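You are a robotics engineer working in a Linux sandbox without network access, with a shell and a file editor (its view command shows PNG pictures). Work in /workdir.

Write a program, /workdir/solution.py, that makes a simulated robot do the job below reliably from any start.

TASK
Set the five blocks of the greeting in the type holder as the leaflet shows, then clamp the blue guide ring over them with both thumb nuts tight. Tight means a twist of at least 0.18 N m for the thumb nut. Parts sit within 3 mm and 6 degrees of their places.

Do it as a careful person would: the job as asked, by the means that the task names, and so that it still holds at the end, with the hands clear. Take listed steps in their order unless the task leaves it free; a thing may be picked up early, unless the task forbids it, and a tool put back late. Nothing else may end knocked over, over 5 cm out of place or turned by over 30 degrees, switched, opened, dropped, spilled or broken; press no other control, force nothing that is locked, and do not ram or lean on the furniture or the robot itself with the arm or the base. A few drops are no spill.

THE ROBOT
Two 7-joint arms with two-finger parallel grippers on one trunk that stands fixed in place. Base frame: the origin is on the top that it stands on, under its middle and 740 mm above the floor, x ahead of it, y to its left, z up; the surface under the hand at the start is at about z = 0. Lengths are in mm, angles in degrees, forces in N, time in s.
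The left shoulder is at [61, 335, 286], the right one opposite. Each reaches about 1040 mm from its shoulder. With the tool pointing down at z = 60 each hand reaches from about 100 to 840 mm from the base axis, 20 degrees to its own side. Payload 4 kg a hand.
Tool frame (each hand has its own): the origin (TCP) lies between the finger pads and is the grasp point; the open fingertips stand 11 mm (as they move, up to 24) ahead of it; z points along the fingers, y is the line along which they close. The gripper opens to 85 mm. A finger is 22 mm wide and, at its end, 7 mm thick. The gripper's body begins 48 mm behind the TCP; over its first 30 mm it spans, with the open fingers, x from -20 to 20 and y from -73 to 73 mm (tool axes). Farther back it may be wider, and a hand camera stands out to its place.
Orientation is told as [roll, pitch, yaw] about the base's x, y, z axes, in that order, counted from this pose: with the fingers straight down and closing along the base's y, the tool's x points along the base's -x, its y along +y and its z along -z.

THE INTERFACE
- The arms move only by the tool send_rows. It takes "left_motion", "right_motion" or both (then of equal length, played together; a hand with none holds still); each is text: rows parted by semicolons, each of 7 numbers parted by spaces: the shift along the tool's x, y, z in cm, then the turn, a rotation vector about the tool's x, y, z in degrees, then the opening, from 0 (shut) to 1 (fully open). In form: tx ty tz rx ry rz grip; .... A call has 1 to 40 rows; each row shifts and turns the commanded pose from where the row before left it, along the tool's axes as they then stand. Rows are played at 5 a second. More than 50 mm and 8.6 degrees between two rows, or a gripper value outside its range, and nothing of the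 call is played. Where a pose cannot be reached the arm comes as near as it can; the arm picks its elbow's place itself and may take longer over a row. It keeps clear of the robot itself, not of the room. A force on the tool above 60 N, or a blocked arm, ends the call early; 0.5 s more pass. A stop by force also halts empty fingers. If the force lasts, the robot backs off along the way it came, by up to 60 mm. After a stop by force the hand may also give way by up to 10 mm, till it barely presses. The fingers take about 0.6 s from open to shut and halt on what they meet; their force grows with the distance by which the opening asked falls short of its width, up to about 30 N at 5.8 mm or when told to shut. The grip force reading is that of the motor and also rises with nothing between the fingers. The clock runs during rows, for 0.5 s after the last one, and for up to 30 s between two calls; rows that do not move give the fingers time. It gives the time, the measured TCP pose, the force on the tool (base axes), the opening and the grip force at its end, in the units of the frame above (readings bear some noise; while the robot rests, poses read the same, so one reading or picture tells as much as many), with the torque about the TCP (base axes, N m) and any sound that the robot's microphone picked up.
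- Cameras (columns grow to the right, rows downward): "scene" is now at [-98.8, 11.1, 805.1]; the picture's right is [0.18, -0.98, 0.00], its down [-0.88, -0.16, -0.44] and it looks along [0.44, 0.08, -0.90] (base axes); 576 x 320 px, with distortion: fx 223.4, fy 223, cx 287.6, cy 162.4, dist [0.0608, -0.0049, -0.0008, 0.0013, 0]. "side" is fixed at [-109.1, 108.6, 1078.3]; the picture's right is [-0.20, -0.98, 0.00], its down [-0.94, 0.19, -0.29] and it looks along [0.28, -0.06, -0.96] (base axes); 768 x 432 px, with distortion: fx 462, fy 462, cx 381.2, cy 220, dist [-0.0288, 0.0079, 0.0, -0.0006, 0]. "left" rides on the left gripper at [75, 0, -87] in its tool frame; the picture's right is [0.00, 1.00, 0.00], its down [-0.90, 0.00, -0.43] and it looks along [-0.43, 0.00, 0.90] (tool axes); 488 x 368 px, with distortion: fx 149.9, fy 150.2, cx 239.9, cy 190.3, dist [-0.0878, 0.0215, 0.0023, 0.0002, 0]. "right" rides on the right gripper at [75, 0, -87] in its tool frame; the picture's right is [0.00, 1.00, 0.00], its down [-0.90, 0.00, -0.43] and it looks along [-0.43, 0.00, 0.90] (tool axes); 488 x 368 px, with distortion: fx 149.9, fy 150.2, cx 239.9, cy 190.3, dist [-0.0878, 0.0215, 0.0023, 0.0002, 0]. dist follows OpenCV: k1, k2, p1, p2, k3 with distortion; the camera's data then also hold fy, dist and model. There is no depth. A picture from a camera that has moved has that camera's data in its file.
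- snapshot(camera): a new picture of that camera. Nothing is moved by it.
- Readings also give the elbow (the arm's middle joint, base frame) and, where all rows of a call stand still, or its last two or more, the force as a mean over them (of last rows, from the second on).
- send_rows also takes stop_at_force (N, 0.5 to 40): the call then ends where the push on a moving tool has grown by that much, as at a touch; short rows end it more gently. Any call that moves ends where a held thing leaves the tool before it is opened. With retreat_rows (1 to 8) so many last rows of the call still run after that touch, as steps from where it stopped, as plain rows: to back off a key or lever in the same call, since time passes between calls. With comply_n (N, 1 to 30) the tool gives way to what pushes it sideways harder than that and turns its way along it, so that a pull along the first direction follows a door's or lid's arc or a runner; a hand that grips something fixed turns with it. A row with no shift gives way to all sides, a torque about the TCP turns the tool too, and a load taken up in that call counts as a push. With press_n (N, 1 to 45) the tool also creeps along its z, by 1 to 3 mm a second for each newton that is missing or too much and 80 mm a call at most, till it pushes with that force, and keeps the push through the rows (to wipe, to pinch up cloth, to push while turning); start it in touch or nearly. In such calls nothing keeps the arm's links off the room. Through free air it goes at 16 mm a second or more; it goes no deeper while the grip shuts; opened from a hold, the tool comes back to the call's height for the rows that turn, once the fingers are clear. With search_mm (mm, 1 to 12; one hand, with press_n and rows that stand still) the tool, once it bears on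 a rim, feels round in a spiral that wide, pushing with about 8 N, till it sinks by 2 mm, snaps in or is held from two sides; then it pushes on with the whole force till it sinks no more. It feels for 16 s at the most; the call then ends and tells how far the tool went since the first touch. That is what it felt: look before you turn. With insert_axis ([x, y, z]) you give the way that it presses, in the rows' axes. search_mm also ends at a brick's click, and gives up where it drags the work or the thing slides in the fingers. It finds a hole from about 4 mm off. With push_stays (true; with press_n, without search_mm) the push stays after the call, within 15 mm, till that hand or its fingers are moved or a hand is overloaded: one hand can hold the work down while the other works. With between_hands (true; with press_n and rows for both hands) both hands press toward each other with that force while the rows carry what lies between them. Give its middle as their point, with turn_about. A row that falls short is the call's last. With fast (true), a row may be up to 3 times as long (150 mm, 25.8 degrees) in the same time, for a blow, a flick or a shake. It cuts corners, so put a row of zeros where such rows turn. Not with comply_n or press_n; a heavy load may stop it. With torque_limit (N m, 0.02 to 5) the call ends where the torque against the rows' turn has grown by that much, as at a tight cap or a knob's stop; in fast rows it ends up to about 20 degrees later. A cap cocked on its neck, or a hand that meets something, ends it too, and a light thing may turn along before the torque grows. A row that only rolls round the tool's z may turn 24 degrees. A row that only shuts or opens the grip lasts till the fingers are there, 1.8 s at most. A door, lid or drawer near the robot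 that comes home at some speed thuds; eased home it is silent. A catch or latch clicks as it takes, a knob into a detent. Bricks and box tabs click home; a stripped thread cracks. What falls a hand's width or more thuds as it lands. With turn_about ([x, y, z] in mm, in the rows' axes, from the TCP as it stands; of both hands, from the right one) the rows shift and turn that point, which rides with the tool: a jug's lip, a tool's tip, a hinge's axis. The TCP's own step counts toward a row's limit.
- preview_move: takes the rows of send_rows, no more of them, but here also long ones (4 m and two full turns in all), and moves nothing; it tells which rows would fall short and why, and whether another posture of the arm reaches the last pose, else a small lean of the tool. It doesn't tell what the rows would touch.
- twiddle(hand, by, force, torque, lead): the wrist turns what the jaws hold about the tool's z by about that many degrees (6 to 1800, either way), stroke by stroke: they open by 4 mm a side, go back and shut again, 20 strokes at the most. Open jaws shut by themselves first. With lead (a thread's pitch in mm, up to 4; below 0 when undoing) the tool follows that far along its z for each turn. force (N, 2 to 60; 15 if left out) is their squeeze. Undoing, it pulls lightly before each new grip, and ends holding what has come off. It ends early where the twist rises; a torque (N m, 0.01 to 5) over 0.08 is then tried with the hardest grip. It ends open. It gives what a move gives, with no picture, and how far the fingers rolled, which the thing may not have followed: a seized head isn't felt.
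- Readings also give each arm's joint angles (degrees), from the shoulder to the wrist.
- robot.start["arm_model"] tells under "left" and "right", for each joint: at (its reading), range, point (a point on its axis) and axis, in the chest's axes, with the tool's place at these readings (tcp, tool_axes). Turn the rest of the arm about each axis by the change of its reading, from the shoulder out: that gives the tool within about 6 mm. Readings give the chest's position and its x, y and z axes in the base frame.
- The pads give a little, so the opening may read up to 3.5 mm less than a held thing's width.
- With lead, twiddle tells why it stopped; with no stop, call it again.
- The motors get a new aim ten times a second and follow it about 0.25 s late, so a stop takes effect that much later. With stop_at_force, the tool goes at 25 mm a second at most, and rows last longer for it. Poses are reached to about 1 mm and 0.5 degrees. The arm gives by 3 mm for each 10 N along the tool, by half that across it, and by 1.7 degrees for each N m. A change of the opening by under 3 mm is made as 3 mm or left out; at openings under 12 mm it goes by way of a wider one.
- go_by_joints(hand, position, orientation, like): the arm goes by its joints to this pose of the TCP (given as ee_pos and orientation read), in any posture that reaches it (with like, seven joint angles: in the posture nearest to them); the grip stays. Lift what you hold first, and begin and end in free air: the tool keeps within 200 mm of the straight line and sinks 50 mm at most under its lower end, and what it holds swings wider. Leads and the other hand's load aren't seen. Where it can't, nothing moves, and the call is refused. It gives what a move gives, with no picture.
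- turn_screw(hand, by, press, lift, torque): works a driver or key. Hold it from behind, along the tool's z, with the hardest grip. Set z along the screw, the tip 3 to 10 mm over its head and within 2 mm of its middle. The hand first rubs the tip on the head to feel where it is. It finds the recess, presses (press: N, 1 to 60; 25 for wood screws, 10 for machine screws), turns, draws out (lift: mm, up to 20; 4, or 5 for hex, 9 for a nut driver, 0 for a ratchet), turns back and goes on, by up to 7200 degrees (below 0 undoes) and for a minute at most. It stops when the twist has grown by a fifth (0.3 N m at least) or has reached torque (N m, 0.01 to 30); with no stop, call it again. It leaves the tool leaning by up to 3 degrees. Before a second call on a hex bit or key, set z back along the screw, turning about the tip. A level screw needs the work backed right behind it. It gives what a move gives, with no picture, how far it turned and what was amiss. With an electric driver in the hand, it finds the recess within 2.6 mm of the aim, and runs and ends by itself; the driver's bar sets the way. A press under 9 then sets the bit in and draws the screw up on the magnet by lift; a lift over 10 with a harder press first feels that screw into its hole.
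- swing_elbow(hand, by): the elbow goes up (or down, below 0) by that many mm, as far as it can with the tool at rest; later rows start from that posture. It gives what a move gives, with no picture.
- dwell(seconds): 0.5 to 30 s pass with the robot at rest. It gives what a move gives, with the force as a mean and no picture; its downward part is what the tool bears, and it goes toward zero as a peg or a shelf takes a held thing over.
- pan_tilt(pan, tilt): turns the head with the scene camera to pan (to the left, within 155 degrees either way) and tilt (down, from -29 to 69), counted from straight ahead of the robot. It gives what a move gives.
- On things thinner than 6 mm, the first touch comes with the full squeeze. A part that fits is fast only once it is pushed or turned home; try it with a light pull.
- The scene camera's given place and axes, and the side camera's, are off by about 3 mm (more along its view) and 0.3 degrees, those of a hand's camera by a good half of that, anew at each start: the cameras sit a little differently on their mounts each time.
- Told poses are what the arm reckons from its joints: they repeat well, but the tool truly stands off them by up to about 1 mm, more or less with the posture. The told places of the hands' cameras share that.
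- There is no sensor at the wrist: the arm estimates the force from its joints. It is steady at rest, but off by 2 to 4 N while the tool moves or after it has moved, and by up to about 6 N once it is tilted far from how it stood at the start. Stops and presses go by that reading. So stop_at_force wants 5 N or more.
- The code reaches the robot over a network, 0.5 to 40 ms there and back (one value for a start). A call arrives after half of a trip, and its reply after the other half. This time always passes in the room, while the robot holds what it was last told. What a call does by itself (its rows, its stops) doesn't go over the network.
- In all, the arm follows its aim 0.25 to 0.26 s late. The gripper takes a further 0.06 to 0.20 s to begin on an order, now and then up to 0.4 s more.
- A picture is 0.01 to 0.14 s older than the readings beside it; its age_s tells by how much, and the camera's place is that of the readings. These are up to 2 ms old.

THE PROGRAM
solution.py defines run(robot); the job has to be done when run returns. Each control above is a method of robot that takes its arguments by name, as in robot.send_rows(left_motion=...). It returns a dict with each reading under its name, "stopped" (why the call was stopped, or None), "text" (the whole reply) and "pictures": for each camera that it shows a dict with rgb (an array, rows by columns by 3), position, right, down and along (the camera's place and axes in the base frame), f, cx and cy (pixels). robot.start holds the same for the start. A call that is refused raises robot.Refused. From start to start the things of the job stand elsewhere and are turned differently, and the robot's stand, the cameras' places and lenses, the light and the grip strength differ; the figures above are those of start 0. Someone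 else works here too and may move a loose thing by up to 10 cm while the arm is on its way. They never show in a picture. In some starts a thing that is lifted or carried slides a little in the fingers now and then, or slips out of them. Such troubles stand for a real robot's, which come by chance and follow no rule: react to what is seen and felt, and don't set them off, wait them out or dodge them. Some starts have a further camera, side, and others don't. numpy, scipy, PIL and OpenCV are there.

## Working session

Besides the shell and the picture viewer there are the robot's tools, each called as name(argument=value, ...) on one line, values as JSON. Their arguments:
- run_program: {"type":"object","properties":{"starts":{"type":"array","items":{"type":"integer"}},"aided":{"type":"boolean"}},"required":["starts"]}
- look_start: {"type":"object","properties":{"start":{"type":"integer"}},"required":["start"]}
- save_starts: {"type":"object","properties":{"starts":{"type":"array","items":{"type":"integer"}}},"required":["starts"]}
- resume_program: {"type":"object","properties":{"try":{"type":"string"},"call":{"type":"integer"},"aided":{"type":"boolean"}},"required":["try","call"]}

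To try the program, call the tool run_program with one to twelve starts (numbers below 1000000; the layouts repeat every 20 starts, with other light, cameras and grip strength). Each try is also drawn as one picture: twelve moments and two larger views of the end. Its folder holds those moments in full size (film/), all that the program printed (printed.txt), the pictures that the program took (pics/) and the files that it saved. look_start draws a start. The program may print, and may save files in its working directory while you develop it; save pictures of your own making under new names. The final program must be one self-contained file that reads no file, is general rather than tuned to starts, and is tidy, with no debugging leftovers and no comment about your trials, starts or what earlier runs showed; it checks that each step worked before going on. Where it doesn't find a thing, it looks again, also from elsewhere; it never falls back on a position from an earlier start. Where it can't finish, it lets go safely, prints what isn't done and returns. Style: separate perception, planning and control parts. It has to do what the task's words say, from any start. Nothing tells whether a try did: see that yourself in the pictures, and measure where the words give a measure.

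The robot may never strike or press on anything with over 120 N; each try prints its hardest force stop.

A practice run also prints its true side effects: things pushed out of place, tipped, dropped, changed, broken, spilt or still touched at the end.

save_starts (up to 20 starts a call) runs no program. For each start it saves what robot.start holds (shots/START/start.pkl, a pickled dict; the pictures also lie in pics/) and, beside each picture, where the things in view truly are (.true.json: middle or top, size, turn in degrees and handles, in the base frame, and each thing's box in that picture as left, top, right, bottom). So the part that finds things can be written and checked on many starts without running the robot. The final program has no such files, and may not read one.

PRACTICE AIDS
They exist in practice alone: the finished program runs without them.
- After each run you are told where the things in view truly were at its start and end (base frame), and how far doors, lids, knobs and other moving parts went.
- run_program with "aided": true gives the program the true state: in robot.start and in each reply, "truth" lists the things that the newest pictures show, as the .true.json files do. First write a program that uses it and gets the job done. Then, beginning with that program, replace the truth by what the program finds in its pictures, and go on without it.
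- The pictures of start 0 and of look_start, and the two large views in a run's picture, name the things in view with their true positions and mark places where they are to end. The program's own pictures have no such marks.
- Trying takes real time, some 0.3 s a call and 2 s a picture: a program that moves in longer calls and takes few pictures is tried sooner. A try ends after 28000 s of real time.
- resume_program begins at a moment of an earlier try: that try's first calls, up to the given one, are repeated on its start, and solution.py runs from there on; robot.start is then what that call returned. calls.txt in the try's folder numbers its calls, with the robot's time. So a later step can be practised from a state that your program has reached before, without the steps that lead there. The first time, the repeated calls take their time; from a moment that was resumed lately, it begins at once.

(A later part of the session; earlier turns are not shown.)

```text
   [442] no way to [ 46.56 714.77 470.  ] yaw 2.00 tilt 180.00
   [442] no way to [100.24 712.89 470.  ] yaw -6.00 tilt 180.00
   [442] no way to [153.14 703.56 470.  ] yaw -14.00 tilt 180.00
   [442] no way to [204.22 686.97 470.  ] yaw -22.00 tilt 180.00
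   [442] no way to [252.5  663.42 470.  ] yaw -30.00 tilt 180.00
Not done: nut, nut (not found: holder).

start 33: the program ran to its end; ended at 910 s after 407 calls; force stops 0; side effects: none; picture: runs/034_start33/film.png
truly, at the start (base frame, mm): type holder middle [267.0, 23.0, 22.0], turned 158.0 degrees; have type block middle [318.0, 319.0, 12.0], turned 68.0 degrees; shortest type block middle [305.0, 206.0, 12.0], turned -74.0 degrees; day type block middle [423.0, 206.0, 12.0], turned 12.0 degrees; heart type block middle [491.0, 146.0, 12.0], turned 120.0 degrees; lovely type block middle [407.0, 50.0, 12.0], turned -8.0 degrees; guide ring middle [109.0, -103.0, 15.0], turned -163.0 degrees; thumb nut middle [330.0, 117.0, 8.0], turned 72.0 degrees; thumb nut middle [160.0, 151.0, 8.0], turned -56.0 degrees; leaflet middle [459.0, -127.0, 133.0], turned -136.0 degrees; ring rest middle [109.0, -103.0, 6.0], turned -163.0 degrees
truly, at the end (base frame, mm): type holder middle [266.0, 23.0, 22.0], turned 157.0 degrees; have type block middle [252.0, 13.0, 18.0], turned 157.0 degrees; shortest type block middle [277.0, 2.0, 18.0], turned 157.0 degrees; day type block middle [261.0, 40.0, 18.0], turned 157.0 degrees; heart type block middle [286.0, 30.0, 18.0], turned 157.0 degrees; lovely type block middle [266.0, 22.0, 18.0], turned 157.0 degrees; guide ring middle [266.0, 23.0, 28.0], turned 157.0 degrees; thumb nut middle [211.0, 46.0, 38.0], turned 94.0 degrees; thumb nut middle [321.0, -1.0, 38.0], turned -58.0 degrees; leaflet middle [459.0, -127.0, 133.0], turned -136.0 degrees
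.47  64.  ] 38.3 673.4 ['fingers rolled: 150.0', 'strokes: 2'] [ 76.  34.  12. 113. -12.  34. -80.]
   [369] twiddle [211.35  45.27  60.  ] 38.9 686.9 ['fingers rolled: 150.0', 'strokes: 2'] [ 73.  34.   7. 114.  -7.  33. -68.]
   [371] twiddle [212.35  45.57  59.3 ] 38.9 700.2 ['fingers rolled: 150.0', 'strokes: 2'] [ 73.  34.   7. 113.  -7.  33. -68.]
   [373] twiddle [211.55  45.77  59.4 ] 38.9 713.8 ['fingers rolled: 150.0', 'strokes: 2'] [ 73.  34.   7. 114.  -7.  33. -68.]
   [375] twiddle [211.15  45.77  60.4 ] 38.9 727.4 ['fingers rolled: 150.0', 'strokes: 2'] [ 72.  34.   7. 114.  -7.  32. -68.]
   [377] twiddle [211.95  45.67  58.7 ] 38.9 741.0 ['fingers rolled: 150.0', 'strokes: 2'] [ 73.  34.   7. 114.  -7.  33. -68.]
   [379] twiddle [211.95  45.67  60.9 ] 38.9 754.5 ['fingers rolled: 150.0', 'strokes: 2'] [ 72.  34.   6. 113.  -7.  33. -68.]
   [381] twiddle [211.15  45.67  58.9 ] 38.3 768.1 ['fingers rolled: 150.0', 'strokes: 2'] [ 73.  34.   7. 113.  -7.  33. -69.]
   [383] twiddle [210.75  45.67  59.4 ] 38.9 781.6 ['fingers rolled: 150.0', 'strokes: 2'] [ 73.  34.   7. 114.  -7.  33. -69.]
   [385] twiddle [211.75  45.57  60.3 ] 38.9 794.9 ['fingers rolled: 150.0', 'strokes: 2'] [ 72.  34.   6. 114.  -7.  32. -68.]
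   [387] twiddle [211.25  45.87  58.8 ] 38.3 808.4 ['fingers rolled: 150.0', 'strokes: 2'] [ 72.  34.   6. 113.  -7.  33. -68.]
   [389] twiddle [210.35  45.97  59.6 ] 38.9 822.0 ['fingers rolled: 150.0', 'strokes: 2'] [ 73.  34.   7. 114.  -6.  33. -69.]
   [391] twiddle [211.15  45.77  58.9 ] 38.9 835.5 ['fingers rolled: 150.0', 'strokes: 2'] [ 72.  34.   6. 114.  -7.  32. -68.]
   [393] twiddle [211.25  45.77  59.6 ] 38.9 849.1 ['fingers rolled: 150.0', 'strokes: 2'] [ 72.  34.   6. 113.  -7.  33. -68.]
   [395] STOP the twist at the wrist rose to the torque asked for
   [395] twiddle [211.45  46.07  59.1 ] 38.3 868.1 ['fingers rolled: 70.0', 'strokes: 3'] [ 60.  35. -12. 113.  13.  33. -20.]
   [397] STOP the twist at the wrist rose to the torque asked for
   [397] twiddle [211.25  45.17  59.7 ] 39.6 882.6 ['fingers rolled: 22.0', 'strokes: 2'] [ 56.  36. -17. 113.  18.  34.  -7.]
   [399] STOP the twist at the wrist rose to the torque asked for
   [399] twiddle [211.05  45.47  59.7 ] 38.3 898.0 ['fingers rolled: 29.0', 'strokes: 2'] [ 56.  36. -16. 113.  17.  34.  -9.]
   [404] pressed -0.1
== checkpoint 405 [] real 1871
== checkpoint 405 [] real 1871
Done: the greeting is set, and the ring is clamped with both nuts tight.

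start 34: the program ran to its end; ended at 1033 s after 456 calls; force stops 0; side effects: none; picture: runs/034_start34/film.png
truly, at the start (base frame, mm): type holder middle [238.0, -512.0, 22.0], turned 49.0 degrees; have type block middle [210.0, -171.0, 12.0], turned 102.0 degrees; shortest type block middle [137.0, -220.0, 12.0], turned 44.0 degrees; day type block middle [278.0, -296.0, 12.0], turned -99.0 degrees; heart type block middle [237.0, -16.0, 12.0], turned 125.0 degrees; lovely type block middle [316.0, -235.0, 12.0], turned 107.0 degrees; guide ring middle [488.0, -325.0, 15.0], turned -45.0 degrees; thumb nut middle [306.0, -400.0, 8.0], turned -180.0 degrees; thumb nut middle [172.0, -266.0, 8.0], turned -8.0 degrees; leaflet middle [465.0, -29.0, 133.0], turned -41.0 degrees; ring rest middle [488.0, -325.0, 6.0], turned -45.0 degrees
truly, at the end (base frame, mm): type holder middle [237.0, -511.0, 22.0], turned 48.0 degrees; have type block middle [233.0, -494.0, 18.0], turned 48.0 degrees; shortest type block middle [214.0, -515.0, 18.0], turned 48.0 degrees; day type block middle [255.0, -511.0, 18.0], turned 48.0 degrees; heart type block middle [237.0, -532.0, 18.0], turned 48.0 degrees; lovely type block middle [237.0, -511.0, 18.0], turned 48.0 degrees; guide ring middle [238.0, -511.0, 28.0], turned -131.0 degrees; thumb nut middle [197.0, -555.0, 38.0], turned 159.0 degrees; thumb nut middle [277.0, -466.0, 38.0], turned 17.0 degrees; leaflet middle [465.0, -29.0, 133.0], turned -41.0 degrees
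'strokes: 2'] [ -6.  25.  35. 141. -40.  23. -56.]
   [418] twiddle [ 278.43 -466.53   59.5 ] 38.4 804.4 ['fingers rolled: 150.0', 'strokes: 2'] [-12.  25.  26. 141. -34.  20. -38.]
   [420] twiddle [ 278.33 -466.53   59.6 ] 38.4 818.0 ['fingers rolled: 150.0', 'strokes: 2'] [-12.  25.  26. 141. -34.  20. -39.]
   [422] twiddle [ 278.43 -466.13   59.6 ] 38.4 831.5 ['fingers rolled: 150.0', 'strokes: 2'] [-12.  25.  26. 141. -33.  20. -39.]
   [424] twiddle [ 278.53 -466.03   59.9 ] 38.4 845.1 ['fingers rolled: 150.0', 'strokes: 2'] [-12.  25.  26. 141. -32.  20. -40.]
   [426] twiddle [ 278.53 -466.33   59.9 ] 38.4 858.7 ['fingers rolled: 150.0', 'strokes: 2'] [-12.  25.  26. 141. -33.  20. -40.]
   [428] twiddle [ 278.13 -467.23   59.8 ] 38.4 872.2 ['fingers rolled: 150.0', 'strokes: 2'] [-13.  25.  25. 141. -32.  20. -40.]
   [430] twiddle [ 278.33 -466.73   59.3 ] 38.4 885.8 ['fingers rolled: 150.0', 'strokes: 2'] [-13.  25.  25. 141. -32.  19. -40.]
   [432] twiddle [ 278.33 -466.23   59.7 ] 38.4 899.4 ['fingers rolled: 150.0', 'strokes: 2'] [-13.  25.  25. 141. -32.  19. -40.]
   [434] twiddle [ 278.03 -466.73   60.  ] 38.8 913.0 ['fingers rolled: 150.0', 'strokes: 2'] [-13.  25.  25. 140. -32.  20. -40.]
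   [436] twiddle [ 278.13 -466.13   59.8 ] 38.8 926.6 ['fingers rolled: 150.0', 'strokes: 2'] [-13.  25.  25. 141. -32.  20. -40.]
   [438] twiddle [ 277.83 -466.03   59.7 ] 38.8 940.1 ['fingers rolled: 150.0', 'strokes: 2'] [-13.  25.  25. 141. -32.  19. -40.]
   [440] twiddle [ 278.03 -465.93   60.3 ] 38.8 953.7 ['fingers rolled: 150.0', 'strokes: 2'] [-13.  25.  25. 141. -32.  19. -40.]
   [442] twiddle [ 277.93 -465.83   59.4 ] 38.8 967.2 ['fingers rolled: 150.0', 'strokes: 2'] [-14.  25.  24. 141. -32.  19. -40.]
   [444] STOP the twist at the wrist rose to the torque asked for
   [444] twiddle [ 277.93 -465.83   60.6 ] 38.8 986.0 ['fingers rolled: 69.0', 'strokes: 3'] [-28.  24.   5. 140.  -6.  17.   8.]
   [446] STOP the twist at the wrist rose to the torque asked for
   [446] twiddle [ 277.83 -465.83   60.4 ] 38.4 1002.9 ['fingers rolled: 60.0', 'strokes: 3'] [-22.  24.  13. 140. -17.  18. -11.]
   [448] STOP the twist at the wrist rose to the torque asked for
   [448] twiddle [ 278.93 -465.63   60.1 ] 38.4 1016.9 ['fingers rolled: 2.0', 'strokes: 2'] [-34.  24.  -3. 140.   5.  16.  27.]
   [453] pressed -0.3
== checkpoint 454 [] real 1870
== checkpoint 454 [] real 1870
Done: the greeting is set, and the ring is clamped with both nuts tight.

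start 35: the program ran to its end; ended at 971 s after 391 calls; force stops 0; side effects: none; picture: runs/034_start35/film.png
truly, at the start (base frame, mm): type holder middle [415.0, 174.0, 22.0], turned 29.0 degrees; have type block middle [637.0, 353.0, 12.0], turned 145.0 degrees; shortest type block middle [275.0, 258.0, 12.0], turned -124.0 degrees; day type block middle [541.0, 343.0, 12.0], turned 62.0 degrees; heart type block middle [491.0, 294.0, 12.0], turned -127.0 degrees; lovely type block middle [375.0, 296.0, 12.0], turned -63.0 degrees; guide ring middle [299.0, 14.0, 15.0], turned -139.0 degrees; thumb nut middle [224.0, 145.0, 8.0], turned -4.0 degrees; thumb nut middle [313.0, 218.0, 8.0], turned -158.0 degrees; leaflet middle [582.0, 61.0, 133.0], turned -135.0 degrees; ring rest middle [299.0, 14.0, 6.0], turned -139.0 degrees
truly, at the end (base frame, mm): type holder middle [415.0, 175.0, 22.0], turned 29.0 degrees; have type block middle [416.0, 191.0, 18.0], turned 29.0 degrees; shortest type block middle [391.0, 178.0, 18.0], turned 29.0 degrees; day type block middle [431.0, 168.0, 18.0], turned 29.0 degrees; heart type block middle [408.0, 154.0, 18.0], turned 29.0 degrees; lovely type block middle [415.0, 175.0, 18.0], turned 28.0 degrees; guide ring middle [415.0, 175.0, 28.0], turned 29.0 degrees; thumb nut middle [467.0, 204.0, 38.0], turned 52.0 degrees; thumb nut middle [362.0, 146.0, 38.0], turned -149.0 degrees
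203.75  59.3 ] 38.4 731.4 ['fingers rolled: 150.0', 'strokes: 2'] [ -1.  39.  24. 108. -25.  38. -53.]
   [353] twiddle [466.08 203.55  59.9 ] 38.4 744.7 ['fingers rolled: 150.0', 'strokes: 2'] [ -1.  39.  24. 108. -25.  38. -52.]
   [355] twiddle [465.98 203.75  59.5 ] 38.4 758.3 ['fingers rolled: 150.0', 'strokes: 2'] [ -0.  39.  24. 109. -25.  38. -52.]
   [357] twiddle [465.98 203.25  59.6 ] 38.4 771.9 ['fingers rolled: 150.0', 'strokes: 2'] [ -1.  39.  24. 108. -25.  38. -52.]
   [359] twiddle [466.08 203.75  60.1 ] 38.4 785.6 ['fingers rolled: 150.0', 'strokes: 2'] [ -0.  39.  24. 109. -25.  38. -53.]
   [361] twiddle [466.08 203.85  60.4 ] 38.4 799.2 ['fingers rolled: 150.0', 'strokes: 2'] [ -0.  39.  24. 108. -25.  38. -53.]
   [363] twiddle [465.78 204.35  59.2 ] 38.4 812.8 ['fingers rolled: 150.0', 'strokes: 2'] [ -0.  39.  24. 109. -25.  38. -53.]
   [365] twiddle [465.58 204.55  59.6 ] 38.4 826.5 ['fingers rolled: 150.0', 'strokes: 2'] [ -0.  39.  25. 109. -25.  38. -53.]
   [367] twiddle [465.78 203.75  60.2 ] 38.4 840.2 ['fingers rolled: 150.0', 'strokes: 2'] [ -1.  39.  24. 108. -25.  38. -52.]
   [369] twiddle [465.88 203.05  60.2 ] 38.4 853.8 ['fingers rolled: 150.0', 'strokes: 2'] [ -1.  39.  24. 109. -25.  38. -52.]
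   [371] twiddle [465.98 203.25  59.7 ] 38.4 867.4 ['fingers rolled: 150.0', 'strokes: 2'] [ -0.  39.  24. 109. -25.  38. -52.]
   [373] twiddle [465.88 204.55  59.5 ] 38.4 881.4 ['fingers rolled: 150.0', 'strokes: 2'] [ -0.  39.  24. 109. -25.  38. -52.]
   [375] STOP the twist at the wrist rose to the torque asked for
   [375] twiddle [465.48 203.65  60.2 ] 38.4 900.4 ['fingers rolled: 70.0', 'strokes: 3'] [-14.  36.   5. 109.  -5.  35.  -0.]
   [377] twiddle [466.28 203.05  59.9 ] 39.7 916.7 ['fingers rolled: 75.0', 'strokes: 2'] [ -8.  37.  14. 109. -14.  36. -23.]
   [379] twiddle [465.78 203.15  59.8 ] 39.7 927.6 ['fingers rolled: 75.0', 'strokes: 2'] [ -8.  37.  14. 109. -14.  36. -24.]
   [381] STOP the twist at the wrist rose to the torque asked for
   [381] twiddle [464.98 203.55  59.9 ] 39.7 943.0 ['fingers rolled: 2.0', 'strokes: 2'] [-19.  36.  -2. 110.   2.  35.  19.]
   [383] STOP the twist at the wrist rose to the torque asked for
   [383] twiddle [465.28 203.45  59.8 ] 39.7 956.9 ['fingers rolled: 16.0', 'strokes: 2'] [-19.  36.  -3. 110.   3.  35.  20.]
   [388] pressed -0.6
== checkpoint 389 [] real 1833
== checkpoint 389 [] real 1833
Done: the greeting is set, and the ring is clamped with both nuts tight.

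start 36: the program ran to its end; ended at 1120 s after 436 calls; force stops 0; side effects: none; picture: runs/034_start36/film.png
truly, at the start (base frame, mm): type holder middle [243.0, 444.0, 22.0], turned 173.0 degrees; have type block middle [418.0, 203.0, 12.0], turned 178.0 degrees; shortest type block middle [534.0, 337.0, 12.0], turned 24.0 degrees; day type block middle [486.0, 308.0, 12.0], turned -116.0 degrees; heart type block middle [374.0, 380.0, 12.0], turned 85.0 degrees; lovely type block middle [445.0, 336.0, 12.0], turned 31.0 degrees; guide ring middle [208.0, 165.0, 15.0], turned -108.0 degrees; thumb nut middle [459.0, 238.0, 8.0], turned -129.0 degrees; thumb nut middle [338.0, 340.0, 8.0], turned 135.0 degrees; leaflet middle [486.0, 51.0, 133.0], turned -133.0 degrees; ring rest middle [208.0, 165.0, 6.0], turned -108.0 degrees
truly, at the end (base frame, mm): type holder middle [282.0, 482.0, 22.0], turned 154.0 degrees; have type block middle [268.0, 473.0, 18.0], turned 154.0 degrees; shortest type block middle [292.0, 461.0, 18.0], turned 154.0 degrees; day type block middle [278.0, 500.0, 18.0], turned 154.0 degrees; heart type block middle [303.0, 488.0, 18.0], turned 154.0 degrees; lovely type block middle [283.0, 482.0, 18.0], turned 153.0 degrees; guide ring middle [282.0, 482.0, 28.0], turned -26.0 degrees; thumb nut middle [229.0, 509.0, 38.0], turned -47.0 degrees; thumb nut middle [336.0, 455.0, 38.0], turned 174.0 degrees; leaflet middle [486.0, 51.0, 133.0], turned -133.0 degrees
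18.  16. -57.]
   [385] twiddle [229.03 509.32  59.9 ] 38.4 898.2 ['fingers rolled: 150.0', 'strokes: 2'] [ 56.  24.  12. 142. -19.  16. -56.]
   [387] twiddle [228.63 509.42  60.1 ] 38.4 912.1 ['fingers rolled: 150.0', 'strokes: 2'] [ 56.  24.  12. 142. -18.  16. -56.]
   [389] STOP the twist at the wrist rose to the torque asked for
   [389] twiddle [229.43 508.92  59.8 ] 38.4 931.0 ['fingers rolled: 69.0', 'strokes: 3'] [ 42.  23.  -6. 142.   8.  16. -13.]
   [391] twiddle [228.83 508.72  60.9 ] 39.6 949.7 ['fingers rolled: 75.0', 'strokes: 3'] [ 50.  23.   4. 142.  -6.  14. -36.]
   [393] twiddle [228.63 508.52  60.5 ] 38.9 959.9 ['fingers rolled: 75.0', 'strokes: 2'] [ 49.  23.   3. 142.  -4.  15. -34.]
   [395] twiddle [229.43 508.72  60.1 ] 38.9 970.7 ['fingers rolled: 75.0', 'strokes: 2'] [ 49.  23.   3. 142.  -5.  15. -33.]
   [397] twiddle [228.93 508.42  60.9 ] 38.9 988.8 ['fingers rolled: 75.0', 'strokes: 3'] [ 48.  23.   2. 142.  -4.  15. -32.]
   [399] twiddle [228.23 508.62  60.7 ] 38.9 1006.8 ['fingers rolled: 75.0', 'strokes: 3'] [ 49.  23.   2. 142.  -4.  15. -33.]
   [401] twiddle [228.53 508.92  61.  ] 38.9 1024.8 ['fingers rolled: 75.0', 'strokes: 3'] [ 49.  23.   3. 142.  -4.  15. -34.]
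   [407] pressed -0.7
== checkpoint 408 ['nut'] real 1962
   [412] bias [0.51 0.13 1.03] [-0.1   0.05 -0.  ]
   [412] view [249. 488.  65.]
   [412] holder fit [282.58 481.93   0.6 ] yaw 153.64 tilt 0.02 0.91 70 40
   [415] bias [0.52 0.13 1.  ] [ 0.06  0.01 -0.15]
   [415] view [286. 472.  65.]
   [415] holder fit [283.05 483.32  -0.79] yaw 153.44 tilt 0.02 0.69 48 37
== checkpoint 415 ['nut'] real 1971
   [421] STOP the twist at the wrist rose to the torque asked for
   [421] twiddle [229.12 508.23  60.  ] 38.4 1065.7 ['fingers rolled: 2.0', 'strokes: 2'] [ 28.  24. -24. 143.  33.  18.  36.]
   [423] twiddle [228.52 508.43  60.4 ] 38.9 1075.7 ['fingers rolled: 75.0', 'strokes: 2'] [ 50.  23.   3. 142.  -5.  15. -32.]
   [425] STOP the twist at the wrist rose to the torque asked for
   [425] twiddle [228.62 509.63  60.7 ] 38.9 1089.8 ['fingers rolled: 0.0', 'strokes: 2'] [ 36.  23. -15. 142.  22.  17.  13.]
   [427] STOP the twist at the wrist rose to the torque asked for
   [427] twiddle [228.82 509.23  60.6 ] 38.4 1102.2 ['fingers rolled: 2.0', 'strokes: 2'] [ 35.  23. -15. 142.  21.  16.  13.]
   [433] pressed -0.9
== checkpoint 434 [] real 2072
== checkpoint 434 [] real 2072
Done: the greeting is set, and the ring is clamped with both nuts tight.

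start 37: the program ran to its end; ended at 886 s after 352 calls; force stops 0; side effects: none; picture: runs/034_start37/film.png
truly, at the start (base frame, mm): type holder middle [427.0, 361.0, 22.0], turned -3.0 degrees; have type block middle [413.0, 544.0, 12.0], turned -36.0 degrees; shortest type block middle [618.0, 440.0, 12.0], turned -137.0 degrees; day type block middle [525.0, 616.0, 12.0], turned 111.0 degrees; heart type block middle [547.0, 268.0, 12.0], turned -116.0 degrees; lovely type block middle [600.0, 495.0, 12.0], turned -106.0 degrees; guide ring middle [335.0, 115.0, 15.0], turned -126.0 degrees; thumb nut middle [443.0, 206.0, 8.0], turned -43.0 degrees; thumb nut middle [374.0, 13.0, 8.0], turned 75.0 degrees; ring rest middle [335.0, 115.0, 6.0], turned -126.0 degrees; leaflet middle [666.0, 187.0, 133.0], turned -135.0 degrees
truly, at the end (base frame, mm): type holder middle [427.0, 361.0, 22.0], turned -3.0 degrees; have type block middle [417.0, 347.0, 18.0], turned 177.0 degrees; shortest type block middle [444.0, 345.0, 18.0], turned 177.0 degrees; day type block middle [416.0, 376.0, 18.0], turned 177.0 degrees; heart type block middle [443.0, 375.0, 18.0], turned 177.0 degrees; lovely type block middle [427.0, 361.0, 18.0], turned 177.0 degrees; guide ring middle [426.0, 361.0, 28.0], turned -3.0 degrees; thumb nut middle [367.0, 364.0, 38.0], turned 22.0 degrees; thumb nut middle [487.0, 358.0, 38.0], turned 138.0 degrees
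 358.22  59.4 ] 38.3 637.2 ['fingers rolled: 150.0', 'strokes: 2'] [ 17.  38.  19. 108. -20.  37. -57.]
   [314] twiddle [486.15 357.62  58.4 ] 38.3 650.9 ['fingers rolled: 150.0', 'strokes: 2'] [ 17.  38.  19. 109. -20.  37. -57.]
   [316] twiddle [486.15 357.52  59.6 ] 38.3 664.5 ['fingers rolled: 150.0', 'strokes: 2'] [ 17.  38.  20. 109. -20.  37. -56.]
   [318] twiddle [486.25 357.02  59.6 ] 38.3 678.1 ['fingers rolled: 150.0', 'strokes: 2'] [ 17.  38.  19. 108. -20.  37. -56.]
   [320] twiddle [486.15 357.72  58.7 ] 38.3 691.8 ['fingers rolled: 150.0', 'strokes: 2'] [ 17.  38.  20. 108. -20.  37. -56.]
   [322] twiddle [486.35 357.32  59.2 ] 38.3 705.4 ['fingers rolled: 150.0', 'strokes: 2'] [ 17.  38.  20. 108. -20.  37. -56.]
   [324] twiddle [486.15 357.42  60.2 ] 38.3 719.4 ['fingers rolled: 150.0', 'strokes: 2'] [ 18.  38.  20. 108. -20.  37. -57.]
   [326] twiddle [485.95 357.62  59.  ] 38.3 732.7 ['fingers rolled: 150.0', 'strokes: 2'] [ 17.  38.  20. 108. -20.  37. -56.]
   [328] twiddle [486.05 357.82  59.4 ] 38.3 746.6 ['fingers rolled: 150.0', 'strokes: 2'] [ 18.  38.  20. 108. -20.  37. -57.]
   [330] twiddle [486.05 357.22  58.5 ] 38.3 760.2 ['fingers rolled: 150.0', 'strokes: 2'] [ 17.  38.  20. 109. -20.  36. -56.]
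   [332] twiddle [486.15 357.72  59.8 ] 38.9 773.9 ['fingers rolled: 150.0', 'strokes: 2'] [ 17.  38.  20. 108. -20.  37. -56.]
   [334] twiddle [486.05 357.92  59.8 ] 38.9 787.6 ['fingers rolled: 150.0', 'strokes: 2'] [ 17.  38.  20. 108. -20.  37. -56.]
   [336] twiddle [485.85 358.22  59.2 ] 38.3 801.2 ['fingers rolled: 150.0', 'strokes: 2'] [ 18.  38.  20. 109. -20.  36. -56.]
   [338] STOP the twist at the wrist rose to the torque asked for
   [338] twiddle [486.25 358.32  59.1 ] 38.3 820.0 ['fingers rolled: 70.0', 'strokes: 3'] [  4.  36.  -1. 109.   1.  35.  -1.]
   [340] twiddle [486.05 358.42  59.7 ] 38.9 844.6 ['fingers rolled: 75.0', 'strokes: 4'] [ 13.  37.  13. 108. -13.  36. -38.]
   [342] STOP the twist at the wrist rose to the torque asked for
   [342] twiddle [485.55 358.32  59.8 ] 38.3 859.4 ['fingers rolled: 2.0', 'strokes: 2'] [ -2.  36.  -9. 109.   9.  35.  20.]
   [344] STOP the twist at the wrist rose to the torque asked for
   [344] twiddle [486.05 358.62  59.9 ] 39.6 872.4 ['fingers rolled: 2.0', 'strokes: 2'] [ -2.  36.  -8. 109.   9.  35.  20.]
   [349] pressed 0.0
== checkpoint 350 [] real 1663
== checkpoint 350 [] real 1663
Done: the greeting is set, and the ring is clamped with both nuts tight.

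start 38: the program ran to its end; ended at 711 s after 14880 calls; force stops 0; side effects: none; picture: runs/034_start38/film.png
truly, at the start (base frame, mm): type holder middle [220.0, -173.0, 22.0], turned 180.0 degrees; have type block middle [354.0, 173.0, 12.0], turned 43.0 degrees; shortest type block middle [404.0, 277.0, 12.0], turned 133.0 degrees; day type block middle [122.0, -35.0, 12.0], turned -80.0 degrees; heart type block middle [383.0, 86.0, 12.0], turned -155.0 degrees; lovely type block middle [233.0, 31.0, 12.0], turned -133.0 degrees; guide ring middle [396.0, -306.0, 15.0], turned -92.0 degrees; thumb nut middle [310.0, -70.0, 8.0], turned 96.0 degrees; thumb nut middle [309.0, -259.0, 8.0], turned 78.0 degrees; leaflet middle [603.0, -31.0, 133.0], turned -94.0 degrees; ring rest middle [396.0, -306.0, 6.0], turned -92.0 degrees
truly, at the end (base frame, mm): type holder middle [220.0, -173.0, 22.0], turned 180.0 degrees; have type block middle [354.0, 173.0, 12.0], turned 43.0 degrees; shortest type block middle [404.0, 277.0, 12.0], turned 133.0 degrees; day type block middle [122.0, -35.0, 12.0], turned -80.0 degrees; heart type block middle [383.0, 86.0, 12.0], turned -155.0 degrees; lovely type block middle [233.0, 31.0, 12.0], turned -133.0 degrees; guide ring middle [396.0, -306.0, 15.0], turned -92.0 degrees; thumb nut middle [310.0, -70.0, 8.0], turned 96.0 degrees; thumb nut middle [309.0, -259.0, 8.0], turned 78.0 degrees; leaflet middle [603.0, -31.0, 133.0], turned -94.0 degrees
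 end (1 is at the shoulder); short by 11.0 mm and 1.0 degrees; another posture of the arm reaches the last pose)
   [14870] no way to [ 153.14 -703.56  470.  ] yaw 14.00 tilt 180.00
   [14871] preview right hand would fall short: row 31, 32, 33, 34, 35, 36, 37, 38 (row 31: joint 1 at its end (1 is at the shoulder); short by 20.0 mm and 3.0 degrees; another posture of the arm reaches the last pose)
   [14872] preview right hand would fall short: row 16, 17, 18, 19, 20, 21 (row 16: joint 1 at its end (1 is at the shoulder); short by 50.0 mm and 8.0 degrees; another posture of the arm reaches the last pose)
   [14873] preview right hand would fall short: row 18, 19, 20, 21 (row 18: joint 1 at its end (1 is at the shoulder); short by 59.0 mm and 8.0 degrees; another posture of the arm reaches the last pose)
   [14874] preview right hand would fall short: row 18, 19, 20, 21 (row 18: joint 1 at its end (1 is at the shoulder); short by 57.0 mm and 8.0 degrees; another posture of the arm reaches the last pose)
   [14875] preview right hand would fall short: row 19, 20, 21, 22, 23 (row 19: joint 1 at its end (1 is at the shoulder); short by 66.0 mm and 9.0 degrees; another posture of the arm reaches the last pose)
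   [14875] no way to [ 100.24 -712.89  470.  ] yaw 6.00 tilt 180.00
   [14876] preview right hand would fall short: row 31, 32, 33, 34, 35, 36, 37, 38, 39 (row 31: joint 1 at its end (1 is at the shoulder); short by 30.0 mm and 4.0 degrees; another posture of the arm reaches the last pose)
   [14877] preview right hand would fall short: row 16, 17, 18, 19, 20, 21, 22 (row 16: joint 1 at its end (1 is at the shoulder); short by 21.0 mm and 3.0 degrees; another posture of the arm reaches the last pose)
   [14878] preview right hand would fall short: row 18, 19, 20, 21, 22 (row 18: joint 1 at its end (1 is at the shoulder); short by 29.0 mm and 4.0 degrees; another posture of the arm reaches the last pose)
   [14879] preview right hand would fall short: row 18, 19, 20, 21, 22 (row 18: joint 1 at its end (1 is at the shoulder); short by 22.0 mm and 3.0 degrees; another posture of the arm reaches the last pose)
   [14880] preview right hand would fall short: row 19, 20, 21, 22, 23, 24 (row 19: joint 1 at its end (1 is at the shoulder); short by 61.0 mm and 8.0 degrees; another posture of the arm reaches the last pose)
   [14880] no way to [  46.56 -714.77  470.  ] yaw -2.00 tilt 180.00
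Not done: a, have, heart, day, lovely, ring, nut, nut (too many setbacks).

start 39: the program ran to its end; ended at 1388 s after 682 calls; force stops 0; side effects: none; picture: runs/034_start39/film.png
truly, at the start (base frame, mm): type holder middle [194.0, 267.0, 22.0], turned 62.0 degrees; have type block middle [591.0, 301.0, 12.0], turned 16.0 degrees; shortest type block middle [385.0, 366.0, 12.0], turned -103.0 degrees; day type block middle [710.0, 329.0, 12.0], turned 69.0 degrees; heart type block middle [311.0, 160.0, 12.0], turned 96.0 degrees; lovely type block middle [439.0, 326.0, 12.0], turned -43.0 degrees; guide ring middle [313.0, -19.0, 15.0], turned -129.0 degrees; thumb nut middle [404.0, 49.0, 8.0], turned 29.0 degrees; thumb nut middle [423.0, 121.0, 8.0], turned -95.0 degrees; leaflet middle [598.0, 12.0, 133.0], turned -136.0 degrees; ring rest middle [313.0, -19.0, 6.0], turned -129.0 degrees
truly, at the end (base frame, mm): type holder middle [193.0, 266.0, 22.0], turned 62.0 degrees; have type block middle [185.0, 281.0, 18.0], turned 62.0 degrees; shortest type block middle [172.0, 257.0, 18.0], turned 62.0 degrees; day type block middle [211.0, 270.0, 18.0], turned 61.0 degrees; heart type block middle [198.0, 245.0, 18.0], turned 62.0 degrees; lovely type block middle [193.0, 266.0, 18.0], turned 61.0 degrees; guide ring middle [194.0, 266.0, 28.0], turned -118.0 degrees; thumb nut middle [222.0, 319.0, 38.0], turned 69.0 degrees; thumb nut middle [165.0, 213.0, 38.0], turned 12.0 degrees
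8.9 1142.5 ['fingers rolled: 150.0', 'strokes: 2'] [ 82.  48.   6.  82.  -5.  50. -71.]
   [644] twiddle [164.87 213.59  60.4 ] 38.9 1156.1 ['fingers rolled: 150.0', 'strokes: 2'] [ 82.  48.   5.  82.  -5.  51. -70.]
   [646] twiddle [164.07 213.59  60.4 ] 38.9 1169.6 ['fingers rolled: 150.0', 'strokes: 2'] [ 82.  48.   6.  82.  -5.  51. -71.]
   [648] twiddle [164.57 213.59  60.2 ] 39.2 1182.9 ['fingers rolled: 150.0', 'strokes: 2'] [ 82.  48.   5.  82.  -5.  51. -71.]
   [650] twiddle [164.57 213.69  59.7 ] 38.9 1196.5 ['fingers rolled: 150.0', 'strokes: 2'] [ 82.  48.   5.  82.  -5.  51. -71.]
   [652] twiddle [164.47 213.39  60.2 ] 39.2 1210.1 ['fingers rolled: 150.0', 'strokes: 2'] [ 82.  48.   5.  82.  -5.  50. -71.]
   [654] twiddle [164.87 213.19  60.3 ] 39.2 1223.7 ['fingers rolled: 150.0', 'strokes: 2'] [ 82.  48.   5.  82.  -5.  51. -71.]
   [656] twiddle [163.87 212.99  59.9 ] 39.2 1237.2 ['fingers rolled: 150.0', 'strokes: 2'] [ 82.  47.   5.  82.  -5.  50. -71.]
   [658] twiddle [164.37 213.09  60.3 ] 39.2 1250.8 ['fingers rolled: 150.0', 'strokes: 2'] [ 82.  48.   5.  82.  -5.  51. -71.]
   [660] twiddle [164.07 212.99  59.6 ] 39.2 1264.3 ['fingers rolled: 150.0', 'strokes: 2'] [ 82.  47.   5.  82.  -5.  50. -71.]
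   [662] twiddle [164.67 213.09  60.  ] 39.2 1277.9 ['fingers rolled: 150.0', 'strokes: 2'] [ 82.  48.   5.  82.  -4.  51. -71.]
   [664] twiddle [165.17 212.99  59.6 ] 39.2 1291.5 ['fingers rolled: 150.0', 'strokes: 2'] [ 81.  48.   5.  82.  -5.  50. -71.]
   [666] STOP the twist at the wrist rose to the torque asked for
   [666] twiddle [163.67 212.69  60.4 ] 39.7 1310.9 ['fingers rolled: 70.0', 'strokes: 3'] [ 73.  48. -11.  81.  10.  52. -23.]
   [668] twiddle [163.37 212.59  60.6 ] 39.2 1321.7 ['fingers rolled: 75.0', 'strokes: 2'] [ 76.  48.  -5.  82.   5.  51. -40.]
   [670] twiddle [162.97 212.19  59.7 ] 39.2 1348.3 ['fingers rolled: 75.0', 'strokes: 4'] [ 77.  48.  -4.  82.   4.  50. -44.]
   [672] STOP the twist at the wrist rose to the torque asked for
   [672] twiddle [163.07 213.09  60.1 ] 38.3 1362.9 ['fingers rolled: 1.0', 'strokes: 2'] [ 66.  50. -23.  82.  23.  53.  18.]
   [674] STOP the twist at the wrist rose to the torque asked for
   [674] twiddle [163.27 212.89  59.9 ] 38.3 1375.5 ['fingers rolled: 1.0', 'strokes: 2'] [ 66.  50. -24.  81.  23.  53.  19.]
   [679] pressed -1.4
== checkpoint 680 [] real 2531
== checkpoint 680 [] real 2531
Done: the greeting is set, and the ring is clamped with both nuts tight.

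start 40: the program ran to its end; ended at 962 s after 403 calls; force stops 0; side effects: none; picture: runs/034_start40/film.png
truly, at the start (base frame, mm): type holder middle [253.0, 108.0, 22.0], turned -79.0 degrees; have type block middle [85.0, 12.0, 12.0], turned 116.0 degrees; shortest type block middle [102.0, 133.0, 12.0], turned 146.0 degrees; day type block middle [405.0, 109.0, 12.0], turned 158.0 degrees; heart type block middle [263.0, 259.0, 12.0], turned -33.0 degrees; lovely type block middle [202.0, 253.0, 12.0], turned -97.0 degrees; guide ring middle [267.0, -141.0, 15.0], turned -101.0 degrees; thumb nut middle [391.0, 19.0, 8.0], turned -101.0 degrees; thumb nut middle [425.0, -51.0, 8.0], turned -15.0 degrees; leaflet middle [572.0, -16.0, 133.0], turned -89.0 degrees; ring rest middle [267.0, -141.0, 6.0], turned -101.0 degrees
truly, at the end (base frame, mm): type holder middle [253.0, 107.0, 22.0], turned -78.0 degrees; have type block middle [237.0, 113.0, 18.0], turned 102.0 degrees; shortest type block middle [243.0, 87.0, 18.0], turned 101.0 degrees; day type block middle [265.0, 121.0, 18.0], turned 101.0 degrees; heart type block middle [270.0, 95.0, 18.0], turned 102.0 degrees; lovely type block middle [253.0, 107.0, 18.0], turned 102.0 degrees; guide ring middle [253.0, 107.0, 28.0], turned -79.0 degrees; thumb nut middle [265.0, 48.0, 38.0], turned -67.0 degrees; thumb nut middle [241.0, 166.0, 38.0], turned 63.0 degrees
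48.63  60.  ] 38.9 715.5 ['fingers rolled: 150.0', 'strokes: 2'] [ 67.  36.   9. 109.  -9.  36. -67.]
   [364] twiddle [265.05  48.33  59.6 ] 38.9 729.1 ['fingers rolled: 150.0', 'strokes: 2'] [ 68.  36.   9. 109.  -8.  36. -67.]
   [366] twiddle [265.05  48.33  60.5 ] 38.9 742.7 ['fingers rolled: 150.0', 'strokes: 2'] [ 67.  36.   8. 109.  -8.  36. -67.]
   [368] twiddle [265.85  48.13  59.3 ] 38.9 756.3 ['fingers rolled: 150.0', 'strokes: 2'] [ 67.  36.   8. 108.  -8.  36. -67.]
   [370] twiddle [265.85  48.43  59.5 ] 38.9 769.9 ['fingers rolled: 150.0', 'strokes: 2'] [ 67.  36.   8. 108.  -8.  36. -67.]
   [372] twiddle [265.65  48.13  60.3 ] 38.9 783.3 ['fingers rolled: 150.0', 'strokes: 2'] [ 67.  36.   8. 109.  -8.  36. -67.]
   [374] twiddle [265.55  48.03  59.6 ] 38.9 796.9 ['fingers rolled: 150.0', 'strokes: 2'] [ 67.  36.   8. 108.  -8.  36. -67.]
   [376] twiddle [265.55  48.03  59.9 ] 38.9 810.5 ['fingers rolled: 150.0', 'strokes: 2'] [ 67.  36.   8. 108.  -8.  36. -67.]
   [378] twiddle [265.35  48.13  59.4 ] 38.9 824.0 ['fingers rolled: 150.0', 'strokes: 2'] [ 67.  36.   8. 109.  -8.  36. -68.]
   [380] twiddle [265.25  48.33  60.4 ] 38.9 837.6 ['fingers rolled: 150.0', 'strokes: 2'] [ 67.  36.   8. 108.  -8.  36. -67.]
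   [382] twiddle [265.55  48.03  58.7 ] 38.9 851.2 ['fingers rolled: 150.0', 'strokes: 2'] [ 66.  36.   8. 109.  -8.  36. -67.]
   [384] twiddle [265.75  48.13  60.  ] 38.9 864.8 ['fingers rolled: 150.0', 'strokes: 2'] [ 66.  36.   8. 108.  -8.  36. -67.]
   [386] twiddle [265.45  48.13  59.4 ] 38.9 878.4 ['fingers rolled: 150.0', 'strokes: 2'] [ 67.  36.   8. 108.  -8.  36. -68.]
   [388] STOP the twist at the wrist rose to the torque asked for
   [388] twiddle [265.15  48.53  60.4 ] 39.3 898.0 ['fingers rolled: 69.0', 'strokes: 3'] [ 54.  37. -10. 108.  10.  36. -19.]
   [390] twiddle [263.95  47.73  59.5 ] 38.9 916.8 ['fingers rolled: 75.0', 'strokes: 2'] [ 61.  36.  -1. 109.   0.  35. -46.]
   [392] STOP the twist at the wrist rose to the torque asked for
   [392] twiddle [264.45  48.53  60.  ] 38.9 933.3 ['fingers rolled: 29.0', 'strokes: 2'] [ 52.  37. -13. 108.  14.  36. -11.]
   [394] STOP the twist at the wrist rose to the torque asked for
   [394] twiddle [264.15  49.43  60.2 ] 38.3 946.7 ['fingers rolled: 1.0', 'strokes: 2'] [ 47.  38. -22. 108.  23.  38.  13.]
   [400] pressed -0.3
== checkpoint 401 [] real 1802
== checkpoint 401 [] real 1802
Done: the greeting is set, and the ring is clamped with both nuts tight.

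start 41: the program ran to its end; ended at 1151 s after 540 calls; force stops 0; side effects: none; picture: runs/034_start41/film.png
truly, at the start (base frame, mm): type holder middle [411.0, 166.0, 22.0], turned -35.0 degrees; have type block middle [281.0, 279.0, 12.0], turned -104.0 degrees; shortest type block middle [358.0, 447.0, 12.0], turned 132.0 degrees; day type block middle [287.0, 441.0, 12.0], turned 174.0 degrees; heart type block middle [379.0, 294.0, 12.0], turned 141.0 degrees; lovely type block middle [259.0, 137.0, 12.0], turned -179.0 degrees; guide ring middle [163.0, -46.0, 15.0], turned -160.0 degrees; thumb nut middle [377.0, 3.0, 8.0], turned 41.0 degrees; thumb nut middle [297.0, 69.0, 8.0], turned 45.0 degrees; leaflet middle [513.0, -72.0, 133.0], turned -132.0 degrees; ring rest middle [163.0, -46.0, 6.0], turned -160.0 degrees
truly, at the end (base frame, mm): type holder middle [411.0, 167.0, 22.0], turned -34.0 degrees; have type block middle [395.0, 160.0, 18.0], turned 146.0 degrees; shortest type block middle [418.0, 144.0, 18.0], turned 146.0 degrees; day type block middle [409.0, 185.0, 18.0], turned 146.0 degrees; heart type block middle [432.0, 170.0, 18.0], turned 146.0 degrees; lovely type block middle [411.0, 167.0, 18.0], turned 146.0 degrees; guide ring middle [411.0, 166.0, 28.0], turned -35.0 degrees; thumb nut middle [460.0, 133.0, 38.0], turned 73.0 degrees; thumb nut middle [361.0, 200.0, 38.0], turned 81.0 degrees; leaflet middle [513.0, -72.0, 133.0], turned -132.0 degrees
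  ] 38.4 913.4 ['fingers rolled: 150.0', 'strokes: 2'] [ -5.  42.  32. 104. -31.  43. -70.]
   [502] twiddle [460.1  133.03  59.2 ] 38.1 927.6 ['fingers rolled: 150.0', 'strokes: 2'] [ -9.  41.  26. 105. -26.  40. -52.]
   [504] twiddle [460.1  133.23  59.5 ] 38.1 941.3 ['fingers rolled: 150.0', 'strokes: 2'] [ -9.  41.  26. 104. -26.  41. -52.]
   [506] twiddle [460.2  133.43  59.2 ] 38.1 955.1 ['fingers rolled: 150.0', 'strokes: 2'] [ -9.  41.  26. 105. -26.  40. -52.]
   [508] twiddle [460.1  133.13  59.2 ] 38.1 968.4 ['fingers rolled: 150.0', 'strokes: 2'] [ -9.  41.  26. 105. -26.  40. -52.]
   [510] twiddle [460.   133.43  60.  ] 38.1 981.7 ['fingers rolled: 150.0', 'strokes: 2'] [ -9.  41.  26. 105. -26.  41. -52.]
   [512] twiddle [460.1  133.73  59.3 ] 38.1 995.3 ['fingers rolled: 150.0', 'strokes: 2'] [ -9.  41.  26. 105. -26.  40. -52.]
   [514] twiddle [460.2  133.53  60.  ] 38.1 1009.0 ['fingers rolled: 150.0', 'strokes: 2'] [ -9.  41.  26. 104. -26.  41. -52.]
   [516] twiddle [459.8  132.33  60.  ] 38.1 1022.7 ['fingers rolled: 150.0', 'strokes: 2'] [ -9.  41.  26. 105. -26.  40. -52.]
   [518] twiddle [460.2  133.73  59.5 ] 38.4 1036.4 ['fingers rolled: 150.0', 'strokes: 2'] [ -9.  41.  26. 104. -26.  41. -52.]
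   [520] twiddle [460.1  133.63  59.  ] 38.1 1050.2 ['fingers rolled: 150.0', 'strokes: 2'] [ -9.  41.  26. 105. -26.  41. -52.]
   [522] twiddle [460.   133.43  60.2 ] 38.4 1063.8 ['fingers rolled: 150.0', 'strokes: 2'] [ -9.  41.  26. 105. -26.  40. -52.]
   [524] twiddle [460.2  133.63  59.1 ] 38.4 1077.4 ['fingers rolled: 150.0', 'strokes: 2'] [ -9.  41.  26. 105. -26.  40. -52.]
   [526] twiddle [460.4  134.03  59.2 ] 38.4 1091.0 ['fingers rolled: 150.0', 'strokes: 2'] [ -9.  41.  26. 105. -26.  40. -52.]
   [528] STOP the twist at the wrist rose to the torque asked for
   [528] twiddle [460.   133.53  60.2 ] 38.4 1109.9 ['fingers rolled: 70.0', 'strokes: 3'] [-23.  38.   5. 105.  -5.  38.   6.]
   [530] STOP the twist at the wrist rose to the torque asked for
   [530] twiddle [460.6  133.53  59.7 ] 38.4 1123.6 ['fingers rolled: 2.0', 'strokes: 2'] [-27.  38.  -2. 105.   2.  37.  24.]
   [532] STOP the twist at the wrist rose to the torque asked for
   [532] twiddle [460.2  133.43  59.5 ] 39.2 1136.5 ['fingers rolled: 2.0', 'strokes: 2'] [-27.  38.  -1. 105.   1.  37.  23.]
   [537] pressed -0.2
== checkpoint 538 [] real 2103
== checkpoint 538 [] real 2103
Done: the greeting is set, and the ring is clamped with both nuts tight.
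```

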